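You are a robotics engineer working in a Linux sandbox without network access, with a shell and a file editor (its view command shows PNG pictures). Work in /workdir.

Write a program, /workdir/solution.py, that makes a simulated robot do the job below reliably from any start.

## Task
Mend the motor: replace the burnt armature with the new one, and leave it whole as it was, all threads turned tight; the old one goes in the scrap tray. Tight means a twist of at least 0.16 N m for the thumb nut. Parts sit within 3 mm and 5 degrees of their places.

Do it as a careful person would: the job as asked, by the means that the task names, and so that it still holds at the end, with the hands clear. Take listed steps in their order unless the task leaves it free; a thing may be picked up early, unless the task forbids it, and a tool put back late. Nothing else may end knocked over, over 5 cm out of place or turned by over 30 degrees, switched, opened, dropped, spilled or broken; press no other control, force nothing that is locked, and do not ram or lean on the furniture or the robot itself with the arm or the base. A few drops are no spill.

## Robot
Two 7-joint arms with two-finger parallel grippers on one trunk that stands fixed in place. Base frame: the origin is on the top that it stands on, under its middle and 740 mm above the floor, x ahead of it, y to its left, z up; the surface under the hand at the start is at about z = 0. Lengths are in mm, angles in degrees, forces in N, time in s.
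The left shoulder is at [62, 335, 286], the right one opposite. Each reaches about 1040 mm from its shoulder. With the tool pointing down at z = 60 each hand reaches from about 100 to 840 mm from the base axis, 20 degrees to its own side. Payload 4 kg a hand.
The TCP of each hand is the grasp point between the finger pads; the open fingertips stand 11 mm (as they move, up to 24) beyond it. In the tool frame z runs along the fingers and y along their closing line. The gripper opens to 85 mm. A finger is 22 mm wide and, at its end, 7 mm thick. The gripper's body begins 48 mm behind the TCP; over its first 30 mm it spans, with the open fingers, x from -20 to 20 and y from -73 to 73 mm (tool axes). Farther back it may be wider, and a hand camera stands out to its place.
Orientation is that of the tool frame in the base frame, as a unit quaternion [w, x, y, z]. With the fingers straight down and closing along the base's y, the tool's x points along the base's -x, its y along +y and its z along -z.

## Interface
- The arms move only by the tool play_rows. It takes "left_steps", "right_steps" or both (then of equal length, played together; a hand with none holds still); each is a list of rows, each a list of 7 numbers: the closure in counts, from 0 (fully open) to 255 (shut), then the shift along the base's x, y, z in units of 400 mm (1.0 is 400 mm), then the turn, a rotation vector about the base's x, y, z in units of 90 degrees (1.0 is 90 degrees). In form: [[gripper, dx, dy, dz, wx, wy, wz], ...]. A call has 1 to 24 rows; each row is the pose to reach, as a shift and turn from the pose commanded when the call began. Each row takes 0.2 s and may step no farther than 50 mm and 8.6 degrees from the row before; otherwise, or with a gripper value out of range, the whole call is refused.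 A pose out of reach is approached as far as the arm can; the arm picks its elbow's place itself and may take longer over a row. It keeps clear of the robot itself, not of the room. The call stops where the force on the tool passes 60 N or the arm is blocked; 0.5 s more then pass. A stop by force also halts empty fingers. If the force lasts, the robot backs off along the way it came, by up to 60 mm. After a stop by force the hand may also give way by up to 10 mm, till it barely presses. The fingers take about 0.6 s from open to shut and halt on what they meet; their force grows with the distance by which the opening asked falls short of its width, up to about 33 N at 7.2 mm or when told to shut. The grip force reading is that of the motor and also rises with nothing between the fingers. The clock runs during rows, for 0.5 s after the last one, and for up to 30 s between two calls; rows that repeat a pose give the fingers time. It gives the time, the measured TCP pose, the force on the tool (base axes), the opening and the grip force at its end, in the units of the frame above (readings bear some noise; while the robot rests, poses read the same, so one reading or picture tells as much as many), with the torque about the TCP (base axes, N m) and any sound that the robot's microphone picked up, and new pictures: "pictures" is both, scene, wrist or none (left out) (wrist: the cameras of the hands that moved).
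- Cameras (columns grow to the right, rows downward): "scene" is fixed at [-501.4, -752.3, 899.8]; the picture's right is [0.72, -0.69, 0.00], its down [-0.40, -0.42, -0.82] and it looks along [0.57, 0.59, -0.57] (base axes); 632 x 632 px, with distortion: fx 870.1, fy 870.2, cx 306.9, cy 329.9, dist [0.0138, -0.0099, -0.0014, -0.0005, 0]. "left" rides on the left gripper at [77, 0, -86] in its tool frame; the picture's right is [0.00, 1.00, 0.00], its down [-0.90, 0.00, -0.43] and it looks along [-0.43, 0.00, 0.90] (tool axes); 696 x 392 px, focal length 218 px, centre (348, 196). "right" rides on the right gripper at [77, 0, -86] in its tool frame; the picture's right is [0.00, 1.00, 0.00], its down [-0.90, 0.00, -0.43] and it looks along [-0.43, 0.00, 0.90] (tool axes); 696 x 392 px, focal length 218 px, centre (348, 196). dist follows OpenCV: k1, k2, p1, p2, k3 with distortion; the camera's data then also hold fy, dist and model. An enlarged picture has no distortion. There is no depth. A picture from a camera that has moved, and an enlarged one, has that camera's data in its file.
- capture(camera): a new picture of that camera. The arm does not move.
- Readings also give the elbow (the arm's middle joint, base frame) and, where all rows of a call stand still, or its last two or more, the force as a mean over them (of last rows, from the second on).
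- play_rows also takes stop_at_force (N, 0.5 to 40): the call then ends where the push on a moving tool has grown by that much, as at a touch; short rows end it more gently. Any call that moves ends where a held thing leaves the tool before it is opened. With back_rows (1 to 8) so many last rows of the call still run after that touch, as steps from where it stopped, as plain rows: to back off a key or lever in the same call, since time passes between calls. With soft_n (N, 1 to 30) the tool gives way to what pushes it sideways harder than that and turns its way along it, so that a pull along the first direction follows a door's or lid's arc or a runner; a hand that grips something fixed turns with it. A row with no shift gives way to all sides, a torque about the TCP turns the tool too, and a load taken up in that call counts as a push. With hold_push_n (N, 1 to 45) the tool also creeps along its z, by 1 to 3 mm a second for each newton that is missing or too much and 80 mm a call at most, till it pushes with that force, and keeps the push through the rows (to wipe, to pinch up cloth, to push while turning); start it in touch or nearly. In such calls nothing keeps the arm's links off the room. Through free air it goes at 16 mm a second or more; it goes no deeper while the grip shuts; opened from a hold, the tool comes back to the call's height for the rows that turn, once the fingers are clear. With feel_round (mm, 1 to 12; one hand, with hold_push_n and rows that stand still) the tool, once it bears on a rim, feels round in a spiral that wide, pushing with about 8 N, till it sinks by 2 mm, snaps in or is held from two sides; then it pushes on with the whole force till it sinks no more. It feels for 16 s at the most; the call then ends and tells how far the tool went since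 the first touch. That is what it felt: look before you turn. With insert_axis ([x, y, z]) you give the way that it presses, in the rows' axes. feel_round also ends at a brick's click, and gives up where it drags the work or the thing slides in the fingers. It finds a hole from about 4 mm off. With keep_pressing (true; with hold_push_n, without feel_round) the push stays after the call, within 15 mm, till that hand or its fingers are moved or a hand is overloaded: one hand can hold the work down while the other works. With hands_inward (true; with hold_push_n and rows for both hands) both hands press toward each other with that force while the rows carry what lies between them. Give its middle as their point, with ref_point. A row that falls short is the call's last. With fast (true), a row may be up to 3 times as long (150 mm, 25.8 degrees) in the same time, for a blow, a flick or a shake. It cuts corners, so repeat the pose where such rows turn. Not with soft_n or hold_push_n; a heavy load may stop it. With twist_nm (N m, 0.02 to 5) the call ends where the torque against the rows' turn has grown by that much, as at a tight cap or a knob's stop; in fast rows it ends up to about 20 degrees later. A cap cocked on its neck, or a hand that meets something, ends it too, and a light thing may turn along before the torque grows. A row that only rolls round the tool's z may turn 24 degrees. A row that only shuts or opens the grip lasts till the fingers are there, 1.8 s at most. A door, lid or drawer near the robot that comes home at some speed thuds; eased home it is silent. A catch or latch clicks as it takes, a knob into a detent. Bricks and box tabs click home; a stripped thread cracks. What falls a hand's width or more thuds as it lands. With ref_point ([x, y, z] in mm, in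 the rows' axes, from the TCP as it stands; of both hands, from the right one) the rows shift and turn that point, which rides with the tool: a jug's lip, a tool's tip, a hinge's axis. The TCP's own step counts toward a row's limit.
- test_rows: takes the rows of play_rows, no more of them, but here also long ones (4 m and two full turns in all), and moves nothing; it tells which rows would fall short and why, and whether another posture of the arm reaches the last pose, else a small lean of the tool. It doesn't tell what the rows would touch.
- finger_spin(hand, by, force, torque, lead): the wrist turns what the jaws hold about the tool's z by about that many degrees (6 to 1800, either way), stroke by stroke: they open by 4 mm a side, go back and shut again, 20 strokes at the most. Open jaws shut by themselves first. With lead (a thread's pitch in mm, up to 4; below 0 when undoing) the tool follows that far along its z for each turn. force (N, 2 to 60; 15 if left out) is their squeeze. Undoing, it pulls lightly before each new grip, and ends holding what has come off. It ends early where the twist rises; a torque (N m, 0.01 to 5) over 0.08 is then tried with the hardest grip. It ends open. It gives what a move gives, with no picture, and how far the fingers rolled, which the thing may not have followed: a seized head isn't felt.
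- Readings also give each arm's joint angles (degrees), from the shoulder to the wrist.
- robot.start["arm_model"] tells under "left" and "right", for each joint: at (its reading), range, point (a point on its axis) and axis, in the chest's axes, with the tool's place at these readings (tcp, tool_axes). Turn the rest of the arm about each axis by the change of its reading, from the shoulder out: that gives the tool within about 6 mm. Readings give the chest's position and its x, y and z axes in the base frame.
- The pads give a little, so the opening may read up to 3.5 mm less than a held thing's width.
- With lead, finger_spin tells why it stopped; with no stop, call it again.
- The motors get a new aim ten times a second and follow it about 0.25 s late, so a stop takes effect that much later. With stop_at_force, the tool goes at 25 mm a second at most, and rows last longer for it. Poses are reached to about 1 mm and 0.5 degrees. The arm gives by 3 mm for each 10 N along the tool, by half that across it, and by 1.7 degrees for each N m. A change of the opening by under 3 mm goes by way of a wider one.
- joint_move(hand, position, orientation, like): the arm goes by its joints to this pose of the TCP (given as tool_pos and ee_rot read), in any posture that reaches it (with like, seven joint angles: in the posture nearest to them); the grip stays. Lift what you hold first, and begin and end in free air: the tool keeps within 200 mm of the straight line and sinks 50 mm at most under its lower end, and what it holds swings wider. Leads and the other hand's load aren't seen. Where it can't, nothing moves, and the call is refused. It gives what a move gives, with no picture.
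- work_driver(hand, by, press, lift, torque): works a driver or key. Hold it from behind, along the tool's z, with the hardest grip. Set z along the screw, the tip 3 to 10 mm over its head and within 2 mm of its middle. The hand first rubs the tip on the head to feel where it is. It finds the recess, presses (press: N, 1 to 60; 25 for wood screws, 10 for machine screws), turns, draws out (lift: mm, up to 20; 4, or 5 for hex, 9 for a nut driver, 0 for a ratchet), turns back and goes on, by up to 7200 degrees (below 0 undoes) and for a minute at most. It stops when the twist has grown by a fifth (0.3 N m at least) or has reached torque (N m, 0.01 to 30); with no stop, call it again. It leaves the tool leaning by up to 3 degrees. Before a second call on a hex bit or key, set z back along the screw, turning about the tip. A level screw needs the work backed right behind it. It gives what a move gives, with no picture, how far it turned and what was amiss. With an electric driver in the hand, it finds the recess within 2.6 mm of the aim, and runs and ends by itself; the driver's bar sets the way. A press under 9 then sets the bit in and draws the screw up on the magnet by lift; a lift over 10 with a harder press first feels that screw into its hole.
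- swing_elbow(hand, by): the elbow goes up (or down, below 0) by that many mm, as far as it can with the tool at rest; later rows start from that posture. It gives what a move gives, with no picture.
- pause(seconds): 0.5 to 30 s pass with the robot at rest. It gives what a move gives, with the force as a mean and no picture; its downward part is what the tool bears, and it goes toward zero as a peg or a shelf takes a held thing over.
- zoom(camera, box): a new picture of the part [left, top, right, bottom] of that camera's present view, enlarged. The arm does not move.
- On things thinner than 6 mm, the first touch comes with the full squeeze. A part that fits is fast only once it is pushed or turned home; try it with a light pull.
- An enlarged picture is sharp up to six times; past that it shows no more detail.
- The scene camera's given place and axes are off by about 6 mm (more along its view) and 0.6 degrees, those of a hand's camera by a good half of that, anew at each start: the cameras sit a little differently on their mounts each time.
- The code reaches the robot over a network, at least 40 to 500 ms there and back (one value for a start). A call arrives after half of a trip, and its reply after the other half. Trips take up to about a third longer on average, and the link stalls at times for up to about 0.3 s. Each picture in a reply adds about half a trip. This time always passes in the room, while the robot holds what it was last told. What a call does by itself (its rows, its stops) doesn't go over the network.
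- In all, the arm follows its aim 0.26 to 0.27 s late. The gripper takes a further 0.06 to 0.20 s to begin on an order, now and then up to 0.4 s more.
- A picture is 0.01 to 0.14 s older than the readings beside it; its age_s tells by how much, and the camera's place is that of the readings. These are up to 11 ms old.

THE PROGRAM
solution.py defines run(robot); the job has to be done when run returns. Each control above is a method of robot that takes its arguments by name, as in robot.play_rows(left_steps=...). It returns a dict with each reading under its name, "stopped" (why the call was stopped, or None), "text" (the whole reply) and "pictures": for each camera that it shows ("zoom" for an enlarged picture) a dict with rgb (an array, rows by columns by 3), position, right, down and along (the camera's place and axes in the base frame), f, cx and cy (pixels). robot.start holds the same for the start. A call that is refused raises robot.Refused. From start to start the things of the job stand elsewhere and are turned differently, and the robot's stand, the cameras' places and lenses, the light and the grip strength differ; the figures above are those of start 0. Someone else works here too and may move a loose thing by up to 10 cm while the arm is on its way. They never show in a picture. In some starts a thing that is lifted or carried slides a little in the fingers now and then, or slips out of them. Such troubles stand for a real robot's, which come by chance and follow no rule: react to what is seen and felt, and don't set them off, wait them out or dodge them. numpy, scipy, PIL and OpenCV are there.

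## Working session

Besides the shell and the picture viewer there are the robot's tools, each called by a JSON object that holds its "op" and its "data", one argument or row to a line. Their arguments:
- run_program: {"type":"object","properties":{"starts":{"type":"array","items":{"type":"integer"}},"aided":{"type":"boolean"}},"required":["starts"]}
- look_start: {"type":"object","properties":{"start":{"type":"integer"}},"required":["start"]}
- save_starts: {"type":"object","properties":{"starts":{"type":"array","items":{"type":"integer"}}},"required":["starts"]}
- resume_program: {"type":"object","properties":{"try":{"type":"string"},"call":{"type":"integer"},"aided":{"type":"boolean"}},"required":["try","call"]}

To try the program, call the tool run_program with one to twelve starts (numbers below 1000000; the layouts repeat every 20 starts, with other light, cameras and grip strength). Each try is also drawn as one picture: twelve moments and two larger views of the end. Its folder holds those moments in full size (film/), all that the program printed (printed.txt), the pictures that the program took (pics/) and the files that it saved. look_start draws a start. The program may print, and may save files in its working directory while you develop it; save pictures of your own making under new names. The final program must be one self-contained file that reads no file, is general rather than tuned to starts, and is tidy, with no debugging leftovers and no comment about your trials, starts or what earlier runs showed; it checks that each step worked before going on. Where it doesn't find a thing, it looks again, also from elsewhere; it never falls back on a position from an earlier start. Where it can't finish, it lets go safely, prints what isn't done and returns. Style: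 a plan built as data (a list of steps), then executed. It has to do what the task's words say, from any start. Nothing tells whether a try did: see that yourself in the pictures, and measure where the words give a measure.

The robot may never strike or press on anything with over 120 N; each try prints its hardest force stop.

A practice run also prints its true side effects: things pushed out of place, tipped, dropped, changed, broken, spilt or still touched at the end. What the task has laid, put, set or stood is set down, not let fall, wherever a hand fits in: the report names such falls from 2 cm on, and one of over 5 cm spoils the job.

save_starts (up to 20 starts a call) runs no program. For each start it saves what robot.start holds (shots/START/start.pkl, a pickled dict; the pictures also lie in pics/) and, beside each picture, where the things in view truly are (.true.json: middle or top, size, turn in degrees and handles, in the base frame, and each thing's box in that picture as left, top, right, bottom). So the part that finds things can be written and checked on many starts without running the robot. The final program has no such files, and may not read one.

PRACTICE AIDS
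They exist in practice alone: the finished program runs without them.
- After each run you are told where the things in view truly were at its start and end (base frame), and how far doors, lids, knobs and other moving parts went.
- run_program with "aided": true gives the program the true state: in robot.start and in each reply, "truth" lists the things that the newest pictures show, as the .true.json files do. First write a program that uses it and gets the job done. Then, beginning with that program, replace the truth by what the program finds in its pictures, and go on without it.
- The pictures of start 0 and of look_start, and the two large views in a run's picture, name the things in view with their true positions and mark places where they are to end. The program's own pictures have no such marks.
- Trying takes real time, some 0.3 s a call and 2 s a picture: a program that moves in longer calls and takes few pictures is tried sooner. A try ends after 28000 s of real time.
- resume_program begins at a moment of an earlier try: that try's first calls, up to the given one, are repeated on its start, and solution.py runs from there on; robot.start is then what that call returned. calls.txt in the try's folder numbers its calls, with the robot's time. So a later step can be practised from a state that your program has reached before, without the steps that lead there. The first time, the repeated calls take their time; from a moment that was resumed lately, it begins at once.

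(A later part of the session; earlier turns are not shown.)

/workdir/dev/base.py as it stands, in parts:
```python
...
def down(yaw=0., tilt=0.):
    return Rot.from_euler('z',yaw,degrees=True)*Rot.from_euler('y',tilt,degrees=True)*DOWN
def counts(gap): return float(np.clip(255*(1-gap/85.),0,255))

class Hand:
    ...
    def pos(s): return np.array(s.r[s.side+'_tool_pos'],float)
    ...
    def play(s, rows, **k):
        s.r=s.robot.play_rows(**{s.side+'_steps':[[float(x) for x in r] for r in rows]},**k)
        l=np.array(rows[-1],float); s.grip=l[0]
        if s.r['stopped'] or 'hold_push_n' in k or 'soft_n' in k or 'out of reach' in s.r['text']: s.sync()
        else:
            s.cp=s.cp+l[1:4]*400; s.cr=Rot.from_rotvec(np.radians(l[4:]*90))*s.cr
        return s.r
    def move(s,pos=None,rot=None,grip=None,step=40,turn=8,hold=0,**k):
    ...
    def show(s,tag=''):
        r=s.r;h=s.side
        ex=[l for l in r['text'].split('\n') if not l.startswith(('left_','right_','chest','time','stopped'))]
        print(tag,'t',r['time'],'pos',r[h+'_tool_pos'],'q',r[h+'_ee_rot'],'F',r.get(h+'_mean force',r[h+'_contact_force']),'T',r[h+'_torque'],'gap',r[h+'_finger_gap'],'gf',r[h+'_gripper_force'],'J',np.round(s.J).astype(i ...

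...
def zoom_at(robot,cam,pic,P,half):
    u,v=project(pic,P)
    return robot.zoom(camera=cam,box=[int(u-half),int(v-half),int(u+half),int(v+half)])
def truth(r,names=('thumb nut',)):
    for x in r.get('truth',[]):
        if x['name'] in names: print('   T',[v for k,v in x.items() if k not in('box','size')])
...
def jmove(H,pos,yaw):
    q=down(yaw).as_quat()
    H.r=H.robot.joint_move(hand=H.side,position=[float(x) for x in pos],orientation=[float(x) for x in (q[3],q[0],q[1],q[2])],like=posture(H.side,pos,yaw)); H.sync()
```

```bash
cd /workdir; cat dev/base.py > solution.py; cat >> solution.py <<'EOF'

def tz(R,n=4):
    v=[R.r['right_torque'][2]]
    for i in range(n):
        R.r=R.robot.pause(seconds=0.5); v.append(R.r['right_torque'][2])
    return v
def run(robot):
    R=Hand(robot,'right',255)
    R.move(grip=counts(40)); R.move([200,-60,200],pictures='wrist'); truth(R.r,['end bracket'])
    R.move([300,-60,200],down(-115)); R.move([300,-60,28]); R.move(grip=255); R.move([300,-60,190]); R.move([201,-95,190],down(-25),pictures='wrist'); truth(R.r)
    R.move([201,-95,176]); R.move([201,-95,160],step=1,stop_at_force=4,pictures='wrist'); R.show('on'); truth(R.r); print(tz(R))
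    z0=R.cp[2]
    for i in range(15):
        n=8; a=-22.5; dz=n*a/360
        rows=[[255,0,0,0,0,0,0]]
        rows+=[[255,0,0,dz*k/n/400,0,0,a*k/90] for k in range(1,n+1)]
        if i==0: R.move(R.cp+[0,0,-1])
        R.play(rows,twist_nm=0.15); R.show('turn %d'%i)
        st=R.r['stopped']
        if st: 
            print(R.r['stopped'],tz(R)); break
        g=counts(34)
        rows=[[g,0,0,0,0,0,0]]+[[g,0,0,0,0,0,-a*k/90] for k in range(1,n+1)]
        R.play(rows,pictures='wrist'); print([ (t['centre'],t['yaw'],t['tilt']) for t in R.r['truth'] if t['name']=='thumb nut' and t['centre'][2]>100])
    for i in range(10):
        R.play([[255,0,0,0,0,0,-3/90]],pictures='wrist'); print(R.r['right_ee_rot'],tz(R,2),R.r['text'].count('crack'),R.r.get('sound'))
        r=robot.capture(camera='right'); print([ (t['centre'],t['yaw'],t['tilt']) for t in r['truth'] if t['name']=='thumb nut' and t['centre'][2]>100])
EOF
```

```text
(no output)
```

{"op": "resume_program", "data": {
  "try": "011_start1",
  "call": 177,
  "aided": true
}}

```text
start 1: the program ran to its end; ended at 706 s after 85 calls; force stops 0; side effects: mr nut2 is still touched; picture: runs/012_start1/film.png
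truly, at the start (base frame, mm): new armature middle [227.0, -288.0, 59.0], turned -142.0 degrees; end bracket middle [200.0, -60.0, 129.0], turned -90.0 degrees; thumb nut middle [200.0, -24.0, 139.0], turned -90.0 degrees; thumb nut middle [200.0, -96.0, 139.0], turned -90.0 degrees; burnt armature middle [200.0, -60.0, 75.0], turned -90.0 degrees; scrap tray top [212.0, 68.0, 4.0], turned -77.0 degrees; motor leaflet middle [522.0, -180.0, 133.0], turned -87.0 degrees; wooden armature block middle [210.0, -215.0, 14.0], turned -90.0 degrees; drill motor middle [350.0, 305.0, 53.0], turned 90.0 degrees; planet carrier middle [270.0, 265.0, 28.0], turned 140.0 degrees; scrap tray middle [212.0, 68.0, 14.0], turned -77.0 degrees
truly, at the end (base frame, mm): new armature middle [200.0, -60.0, 75.0], turned -143.0 degrees; end bracket middle [201.0, -60.0, 129.0], turned -90.0 degrees; thumb nut middle [300.0, -11.0, 7.0], turned 65.0 degrees; thumb nut middle [200.0, -96.0, 139.0], turned 170.0 degrees; burnt armature middle [213.0, 57.0, 21.0], turned 100.0 degrees; scrap tray top [212.0, 68.0, 4.0], turned -77.0 degrees; wooden armature block middle [210.0, -215.0, 14.0], turned -90.0 degrees; scrap tray middle [212.0, 68.0, 14.0], turned -77.0 degrees; drill motor middle [350.0, 305.0, 53.0], turned 90.0 degrees; planet carrier middle [270.0, 265.0, 28.0], turned 140.0 degrees; motor leaflet middle [522.0, -180.0, 133.0], turned -87.0 degrees; planet carrier middle [190.0, 265.0, 28.0], turned 115.0 degrees; thrust washer middle [270.0, 345.0, 27.0], turned 90.0 degrees; wooden parts board middle [270.0, 305.0, 28.0], turned -90.0 degrees; output spindle middle [190.0, 345.0, 43.0], turned 90.0 degrees; gearbox leaflet middle [549.0, 480.0, 133.0], turned -90.0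 degrees
, 0.977, -0.214, 0.0] F [-2.2, -3.9, -0.2] T [-0.04, 0.04, 0.01] gap 23.1 gf 40.8 J [126, 29, 93, 130, -35, 57, -37] stop  
[([200.0, -96.0, 141.0], 20.0, 0)]
turn 8 t 626.8 pos [199.6, -95.5, 166.2] q [0.003, 0.977, -0.213, -0.001] F [-2.9, -3.4, 1.9] T [0.07, 0.01, 0.01] gap 23.0 gf 40.6 J [126, 33, 96, 130, -38, 60, -32] stop  
[([200.0, -96.0, 141.0], -159.0, 0)]
turn 9 t 634.5 pos [199.7, -95.7, 166.2] q [0.001, 0.976, -0.216, 0.001] F [-3.1, -2.8, 0.4] T [0.12, 0.04, -0.01] gap 23.1 gf 40.7 J [126, 32, 96, 130, -38, 59, -34] stop  
[([200.0, -96.0, 140.0], 20.0, 0)]
turn 10 t 642.4 pos [199.5, -95.6, 165.6] q [0.003, 0.977, -0.215, -0.001] F [-2.7, -4.4, 1.5] T [0.09, 0.01, -0.02] gap 23.3 gf 40.4 J [126, 33, 96, 130, -39, 60, -32] stop  
[([200.0, -96.0, 140.0], -160.0, 0)]
turn 11 t 650.1 pos [199.6, -95.6, 165.1] q [0.004, 0.976, -0.216, 0.0] F [-2.9, -5.4, 2.9] T [0.09, -0.03, -0.02] gap 23.2 gf 41.2 J [126, 31, 94, 130, -36, 58, -35] stop  
[([200.0, -96.0, 139.0], 20.0, 0)]
turn 12 t 658.2 pos [199.9, -95.8, 164.4] q [0.001, 0.977, -0.215, 0.0] F [-2.8, -4.4, 1.3] T [0.04, 0.09, 0.09] gap 23.3 gf 40.7 J [126, 32, 95, 130, -38, 59, -33] stop  
[([200.0, -96.0, 139.0], -160.0, 0)]
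turn 13 t 664.1 pos [200.4, -96.1, 164.2] q [0.0, 0.336, 0.942, -0.002] F [-1.2, -0.3, -0.4] T [-0.03, 0.03, -0.17] gap 23.4 gf 40.5 J [65, 8, 7, 129, -1, 44, 84] stop stopped in row 3 (right hand): the torque grew by the amount asked; th 
stopped in row 3 (right hand): the torque grew by the amount asked; the commanded pose is now the measured one [-0.17, -0.02, 0.0, 0.04, 0.01]
[0.0, 0.356, 0.935, -0.002] [0.23, 0.09, 0.06] 0 None
[([200.0, -96.0, 139.0], -177.0, 0)]
[0.0, 0.38, 0.925, -0.002] [0.17, 0.14, 0.02] 0 None
[([200.0, -96.0, 139.0], -179.0, 0)]
[0.0, 0.404, 0.915, -0.002] [0.33, 0.06, 0.11] 0 None
[([200.0, -96.0, 139.0], 179.0, 0)]
[0.0, 0.427, 0.904, -0.002] [0.27, 0.22, 0.1] 0 None
[([200.0, -96.0, 139.0], 176.0, 0)]
[0.0, 0.45, 0.893, -0.001] [0.33, 0.2, 0.19] 0 None
[([200.0, -96.0, 139.0], 174.0, 0)]
[0.0, 0.473, 0.881, -0.001] [0.38, 0.19, 0.19] 0 None
[([200.0, -96.0, 139.0], 172.0, 0)]
[-0.002, 0.498, 0.867, -0.001] [0.3, 0.16, 0.14] 0 None
[([200.0, -96.0, 139.0], 172.0, 0)]
[-0.002, 0.519, 0.855, -0.001] [0.33, 0.17, 0.13] 0 None
[([200.0, -96.0, 139.0], 171.0, 0)]
[-0.002, 0.542, 0.84, -0.001] [0.25, 0.18, 0.14] 0 None
[([200.0, -96.0, 139.0], 171.0, 0)]
[-0.002, 0.563, 0.827, -0.001] [0.22, 0.2, 0.15] 0 None
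[([200.0, -96.0, 139.0], 170.0, 0)]
```

```bash
cd /workdir; p=$(ls -d runs/* | tail -1); tail -1 $p/calls.txt; cut -c1-140 $p/printed.txt | head -32
```

```text
262 706.2 s capture
   T ['end bracket', [201.0, -60.0, 129.0], -90.0, 0, [122.0, 136.0]]
   T ['thumb nut', [300.0, -11.0, 7.0], 65.0, 0, [0.0, 14.0]]
   T ['thumb nut', [200.0, -94.0, 168.0], 16.0, 1, [161.0, 175.0]]
on t 555.0 pos [200.8, -94.8, 172.0] q [0.0, 0.216, 0.976, 0.001] F [-0.7, -0.8, 0.3] T [-0.02, 0.04, 0.0] gap 23.7 gf 41.0 J [46, 8, -14, 1
   T ['thumb nut', [300.0, -11.0, 7.0], 65.0, 0, [0.0, 14.0]]
   T ['thumb nut', [200.0, -95.0, 150.0], 16.0, 1, [143.0, 157.0]]
[0.0, -0.02, 0.01, -0.01, -0.03]
turn 0 t 564.3 pos [200.1, -95.0, 171.0] q [0.003, 0.977, -0.215, -0.001] F [-1.7, -2.7, -0.2] T [-0.1, 0.06, -0.02] gap 23.7 gf 41.0 J [127
[([200.0, -96.0, 145.0], -160.0, 0)]
turn 1 t 571.9 pos [199.7, -95.6, 170.0] q [0.001, 0.977, -0.213, -0.002] F [-3.7, -2.8, 1.5] T [0.16, 0.04, 0.06] gap 23.1 gf 40.8 J [126, 
[([200.0, -96.0, 144.0], 20.0, 0)]
turn 2 t 579.7 pos [199.8, -95.7, 168.9] q [0.002, 0.977, -0.214, -0.001] F [-1.8, -3.5, -0.1] T [-0.01, -0.03, -0.04] gap 23.4 gf 40.6 J [1
[([200.0, -96.0, 144.0], -160.0, 0)]
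turn 3 t 587.0 pos [199.8, -95.7, 168.6] q [0.001, 0.976, -0.216, -0.001] F [-1.3, -5.4, 0.0] T [0.01, 0.0, 0.04] gap 23.2 gf 41.2 J [126, 3
[([200.0, -96.0, 143.0], 20.0, 0)]
turn 4 t 594.8 pos [199.5, -95.7, 168.2] q [0.002, 0.977, -0.212, -0.001] F [-3.7, -3.7, 2.1] T [0.15, 0.0, 0.03] gap 23.3 gf 40.5 J [126, 3
[([200.0, -96.0, 143.0], -159.0, 0)]
turn 5 t 603.0 pos [199.9, -95.8, 168.2] q [0.002, 0.976, -0.216, -0.001] F [-3.4, -5.3, -0.5] T [0.01, 0.08, -0.02] gap 23.2 gf 40.8 J [126
[([200.0, -96.0, 142.0], 20.0, 0)]
turn 6 t 610.9 pos [199.7, -95.6, 167.0] q [0.003, 0.976, -0.216, -0.001] F [-4.3, -4.2, 0.4] T [0.03, 0.08, 0.01] gap 23.4 gf 40.8 J [126, 
[([200.0, -96.0, 142.0], -160.0, 0)]
turn 7 t 619.1 pos [200.0, -95.5, 167.0] q [0.001, 0.977, -0.214, 0.0] F [-2.2, -3.9, -0.2] T [-0.04, 0.04, 0.01] gap 23.1 gf 40.8 J [126, 2
[([200.0, -96.0, 141.0], 20.0, 0)]
turn 8 t 626.8 pos [199.6, -95.5, 166.2] q [0.003, 0.977, -0.213, -0.001] F [-2.9, -3.4, 1.9] T [0.07, 0.01, 0.01] gap 23.0 gf 40.6 J [126, 
[([200.0, -96.0, 141.0], -159.0, 0)]
turn 9 t 634.5 pos [199.7, -95.7, 166.2] q [0.001, 0.976, -0.216, 0.001] F [-3.1, -2.8, 0.4] T [0.12, 0.04, -0.01] gap 23.1 gf 40.7 J [126, 
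[([200.0, -96.0, 140.0], 20.0, 0)]
turn 10 t 642.4 pos [199.5, -95.6, 165.6] q [0.003, 0.977, -0.215, -0.001] F [-2.7, -4.4, 1.5] T [0.09, 0.01, -0.02] gap 23.3 gf 40.4 J [126
[([200.0, -96.0, 140.0], -160.0, 0)]
turn 11 t 650.1 pos [199.6, -95.6, 165.1] q [0.004, 0.976, -0.216, 0.0] F [-2.9, -5.4, 2.9] T [0.09, -0.03, -0.02] gap 23.2 gf 41.2 J [126, 
[([200.0, -96.0, 139.0], 20.0, 0)]
turn 12 t 658.2 pos [199.9, -95.8, 164.4] q [0.001, 0.977, -0.215, 0.0] F [-2.8, -4.4, 1.3] T [0.04, 0.09, 0.09] gap 23.3 gf 40.7 J [126, 32
```

```bash
cd /workdir
cat dev/base.py > solution.py; cat >> solution.py <<'EOF'

def run(robot):
    R=Hand(robot,'right',255)
    R.move(grip=counts(40)); R.move(R.cp+[0,0,40]); jmove(R,[200,-24,200],-25)
    for a in (8,12,16,20):
        n=int(round(192/a))
        for sg in (-1,1):
            t=R.r['time']; R.play([[R.grip,0,0,0,0,0,sg*a*k/90] for k in range(1,n+1)]); print(a,n,round(R.r['time']-t,1),R.J,R.pos)
    jmove(R,[300,-11,200],-115); R.move([300,-11,28]); R.move(grip=255); R.move([300,-11,190]); R.move([200,-24,190],down(-25))
    for dx,dy in ((0,0),(0.8,0),(0,-0.8),(-1.2,0),(1.5,1.5),(-2.5,0.5)):
        R.move([200+dx,-24+dy,175],down(-25),pictures='wrist'); R.show('above'); print([ (t['centre'],t['yaw'],t['tilt']) for t in R.r['truth'] if t['name']=='thumb nut' and t['centre'][1]>-50])
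        R.move([200+dx,-24+dy,160],step=1,stop_at_force=4); R.show('on')
        if R.pos[2]>169:
            R.play([[255,0,0,0,0,0,0]]*3,hold_push_n=8,feel_round=3,pictures='wrist'); R.show('feel'); print([ (t['centre'],t['yaw'],t['tilt']) for t in R.r['truth'] if t['name']=='thumb nut' and t['centre'][1]>-50])
        R.move(R.cp*[1,1,0]+[0,0,176],step=2,stop_at_force=10); R.show('up')
        if R.r['stopped']: break
EOF
```

```text
(no output)
```

{"op": "resume_program", "data": {
  "try": "012_start1",
  "call": 262,
  "aided": true
}}

```text
start 1: the program ran to its end; ended at 767 s after 22 calls; force stops 0; side effects: mr nut1 is still touched; picture: runs/013_start1/film.png
truly, at the start (base frame, mm): new armature middle [227.0, -288.0, 59.0], turned -142.0 degrees; end bracket middle [200.0, -60.0, 129.0], turned -90.0 degrees; thumb nut middle [200.0, -24.0, 139.0], turned -90.0 degrees; thumb nut middle [200.0, -96.0, 139.0], turned -90.0 degrees; burnt armature middle [200.0, -60.0, 75.0], turned -90.0 degrees; scrap tray top [212.0, 68.0, 4.0], turned -77.0 degrees; motor leaflet middle [522.0, -180.0, 133.0], turned -87.0 degrees; wooden armature block middle [210.0, -215.0, 14.0], turned -90.0 degrees; drill motor middle [350.0, 305.0, 53.0], turned 90.0 degrees; planet carrier middle [270.0, 265.0, 28.0], turned 140.0 degrees; scrap tray middle [212.0, 68.0, 14.0], turned -77.0 degrees
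truly, at the end (base frame, mm): new armature middle [200.0, -60.0, 75.0], turned -143.0 degrees; end bracket middle [201.0, -60.0, 129.0], turned -90.0 degrees; thumb nut middle [200.0, -23.0, 150.0], turned 155.0 degrees; thumb nut middle [200.0, -96.0, 139.0], turned 170.0 degrees; burnt armature middle [213.0, 57.0, 21.0], turned 100.0 degrees; scrap tray top [212.0, 68.0, 4.0], turned -77.0 degrees; scrap tray middle [212.0, 68.0, 14.0], turned -77.0 degrees; wooden armature block middle [210.0, -215.0, 14.0], turned -90.0 degrees; drill motor middle [350.0, 305.0, 53.0], turned 90.0 degrees; planet carrier middle [270.0, 265.0, 28.0], turned 140.0 degrees; planet carrier middle [190.0, 265.0, 28.0], turned 115.0 degrees; thrust washer middle [270.0, 345.0, 27.0], turned 90.0 degrees; wooden parts board middle [270.0, 305.0, 28.0], turned -90.0 degrees; output spindle middle [190.0, 345.0, 43.0], turned 90.0 degrees; motor leaflet middle [522.0, -180.0, 133.0], turned -87.0 degrees; gearbox leaflet middle [549.0, 480.0, 133.0], turned -90.0 degrees
8 24 5.5 [ 89.1  12.   28.3 116.1  -6.8  53.3 -94.4] [200.1 -24.  199.5]
8 24 5.5 [ 63.2  11.7  -2.5 115.4   0.7  52.8  89.2] [199.9 -23.7 199.3]
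12 16 4.0 [ 88.7  12.2  28.3 115.8  -7.3  53.8 -93.8] [199.9 -23.7 200.2]
12 16 4.0 [ 63.6  11.9  -2.  115.    0.7  53.2  89.2] [200.2 -23.7 199.4]
16 12 3.3 [125.8  37.9  93.6 117.  -40.3  70.9 -53.1] [200.7 -23.5 198.9]
16 12 3.4 [ 32.   15.9 -40.9 114.2  13.1  54.3  75.7] [200.3 -24.3 200. ]
20 10 3.3 [125.9  42.5  98.4 117.1 -43.8  75.1 -56.6] [200.1 -22.8 200.3]
20 10 3.3 [ 32.1  16.1 -40.9 114.2  13.1  54.3  75.6] [199.9 -23.7 199.2]
above t 756.7 pos [200.3, -23.8, 175.0] q [0.001, 0.221, 0.975, 0.003] F [-0.2, 0.4, -0.2] T [0.01, 0.01, -0.01] gap 23.7 gf 40.8 J [45, 16, -25, 117, 9, 48, 80] stop  
[([200.0, -23.0, 154.0], 154.0, 1)]
on t 759.8 pos [200.6, -24.5, 166.8] q [0.0, 0.221, 0.975, 0.002] F [-0.1, 0.3, 0.4] T [-0.04, 0.01, 0.02] gap 23.7 gf 40.8 J [46, 16, -23, 118, 9, 47, 80] stop stopped in row 12 (right hand): the force on the tool changed by as mu 
up t 761.5 pos [200.9, -24.3, 176.4] q [0.001, 0.221, 0.975, 0.003] F [0.0, -1.0, -0.5] T [-0.02, 0.02, 0.01] gap 23.7 gf 41.1 J [46, 15, -23, 117, 8, 49, 81] stop  
above t 762.5 pos [200.7, -24.2, 174.6] q [-0.001, 0.213, 0.977, -0.002] F [-1.2, 0.7, -0.3] T [-0.01, -0.01, 0.01] gap 23.7 gf 40.8 J [46, 16, -24, 117, 8, 49, 82] stop  
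[([200.0, -24.0, 153.0], 155.0, 0)]
on t 765.2 pos [200.9, -24.2, 166.9] q [-0.001, 0.214, 0.977, -0.001] F [0.8, -1.2, 0.5] T [0.0, 0.0, 0.01] gap 23.7 gf 40.9 J [46, 17, -23, 118, 9, 47, 81] stop stopped in row 10 (right hand): the force on the tool changed by as mu 
up t 766.6 pos [201.1, -23.2, 171.7] q [0.0, 0.213, 0.977, -0.001] F [-1.7, -2.5, 9.0] T [-0.1, 0.05, 0.0] gap 23.7 gf 40.8 J [46, 16, -24, 117, 9, 48, 81] stop stopped in row 4 (right hand): the force on the tool changed by as muc
```

```bash
cd /workdir; p=$(ls -d runs/* | tail -1); tail -1 $p/calls.txt; sed -E 's/ q \[[^]]*\]//; s/ T \[[^]]*\]//; s/ J \[[^]]*\]//' $p/printed.txt | cut -c1-240 | head -20
```

```text
284 766.6 s play_rows
8 24 5.5 [ 89.1  12.   28.3 116.1  -6.8  53.3 -94.4] [200.1 -24.  199.5]
8 24 5.5 [ 63.2  11.7  -2.5 115.4   0.7  52.8  89.2] [199.9 -23.7 199.3]
12 16 4.0 [ 88.7  12.2  28.3 115.8  -7.3  53.8 -93.8] [199.9 -23.7 200.2]
12 16 4.0 [ 63.6  11.9  -2.  115.    0.7  53.2  89.2] [200.2 -23.7 199.4]
16 12 3.3 [125.8  37.9  93.6 117.  -40.3  70.9 -53.1] [200.7 -23.5 198.9]
16 12 3.4 [ 32.   15.9 -40.9 114.2  13.1  54.3  75.7] [200.3 -24.3 200. ]
20 10 3.3 [125.9  42.5  98.4 117.1 -43.8  75.1 -56.6] [200.1 -22.8 200.3]
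20 10 3.3 [ 32.1  16.1 -40.9 114.2  13.1  54.3  75.6] [199.9 -23.7 199.2]
above t 756.7 pos [200.3, -23.8, 175.0] F [-0.2, 0.4, -0.2] gap 23.7 gf 40.8 stop  
[([200.0, -23.0, 154.0], 154.0, 1)]
on t 759.8 pos [200.6, -24.5, 166.8] F [-0.1, 0.3, 0.4] gap 23.7 gf 40.8 stop stopped in row 12 (right hand): the force on the tool changed by as mu 
up t 761.5 pos [200.9, -24.3, 176.4] F [0.0, -1.0, -0.5] gap 23.7 gf 41.1 stop  
above t 762.5 pos [200.7, -24.2, 174.6] F [-1.2, 0.7, -0.3] gap 23.7 gf 40.8 stop  
[([200.0, -24.0, 153.0], 155.0, 0)]
on t 765.2 pos [200.9, -24.2, 166.9] F [0.8, -1.2, 0.5] gap 23.7 gf 40.9 stop stopped in row 10 (right hand): the force on the tool changed by as mu 
up t 766.6 pos [201.1, -23.2, 171.7] F [-1.7, -2.5, 9.0] gap 23.7 gf 40.8 stop stopped in row 4 (right hand): the force on the tool changed by as muc 
```

```bash
cd /workdir
cat dev/base.py > solution.py; cat >> solution.py <<'EOF'

def get(r,name):
    for t in r.get('truth',[]):
        if t['name']==name and 'centre' in t: return t
def run(robot):
    R=Hand(robot,'right'); L=Hand(robot,'left')
    known={}
    def note(r):
        for t in r.get('truth',[]):
            if 'centre' in t and t['name'] in ('new armature','scrap tray','wooden armature block','end bracket'):
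                o=known.get(t['name'])
                if o is not None and t['name']!='new armature' and np.linalg.norm(np.subtract(o['centre'],t['centre']))>2: print('MOVED',t['name'],o['centre'],t['centre'],r.get('time'))
                known[t['name']]=t
    note(robot.start); a0=known['new armature']['centre'] if 'new armature' in known else None
    if L.pos[1]<140:
        jmove(L,[330,140,340],180); R.r=L.r; jmove(R,[330,-140,340],180)
    else:
        jmove(R,[330,-140,340],180); L.r=R.r; jmove(L,[330,140,340],180)
    for c in ('left','right'):
        r=robot.capture(camera=c); note(r); pickle.dump(r['truth'],open(f'survey_{c}.pkl','wb'))
    jmove(R,[450,-380,340],180)
    a=np.array(known['new armature']['centre']); print('arm',a0,a)
    L.move([a[0]-0,a[1]-77,215],down(-90+360),grip=counts(45),pictures='wrist') if False else None
    L.move([300,0,300],down(110),grip=counts(45))
    L.move([a[0],a[1]+77,200],down(90),pictures='wrist'); note(L.r); L.show()
    zoom_at(robot,'left',L.r['pictures']['left'],[a[0],a[1],100],45)
    b=np.array(known['new armature']['centre'])
    if np.linalg.norm(a-b)>1: print('MOVED arm',a,b); a=b
    L.move([a[0],a[1],170],down(90),pictures='wrist'); note(L.r)
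    b=np.array(known['new armature']['centre'])
    if np.linalg.norm(a-b)>1: print('MOVED arm late',a,b); a=b; L.move([a[0],a[1],170])
    L.move([a[0],a[1],112],step=15,stop_at_force=10); L.move(grip=counts(28)); L.move(grip=255,pictures='wrist'); L.show('grip')
    def rep():
        t=get(L.r,'new armature')
        print(L.r['time'],L.gap,t and (np.round(np.array(t['centre'])-L.pos,1),t['tilt']),L.r['stopped'] or '',[l for l in L.r['text'].split('\n') if not l.startswith(('left','right','chest','time','stopped'))] or '')
    rep()
    L.move([a[0],a[1],280],step=25,pictures='wrist'); rep()
    for k in range(3):
        if L.gap<5: break
        L.move([250,50,280],step=25,pictures='wrist'); rep()
        if L.gap<5: break
        L.move([a[0],a[1],280],step=25,pictures='wrist'); rep()
EOF
```

```text
(no output)
```

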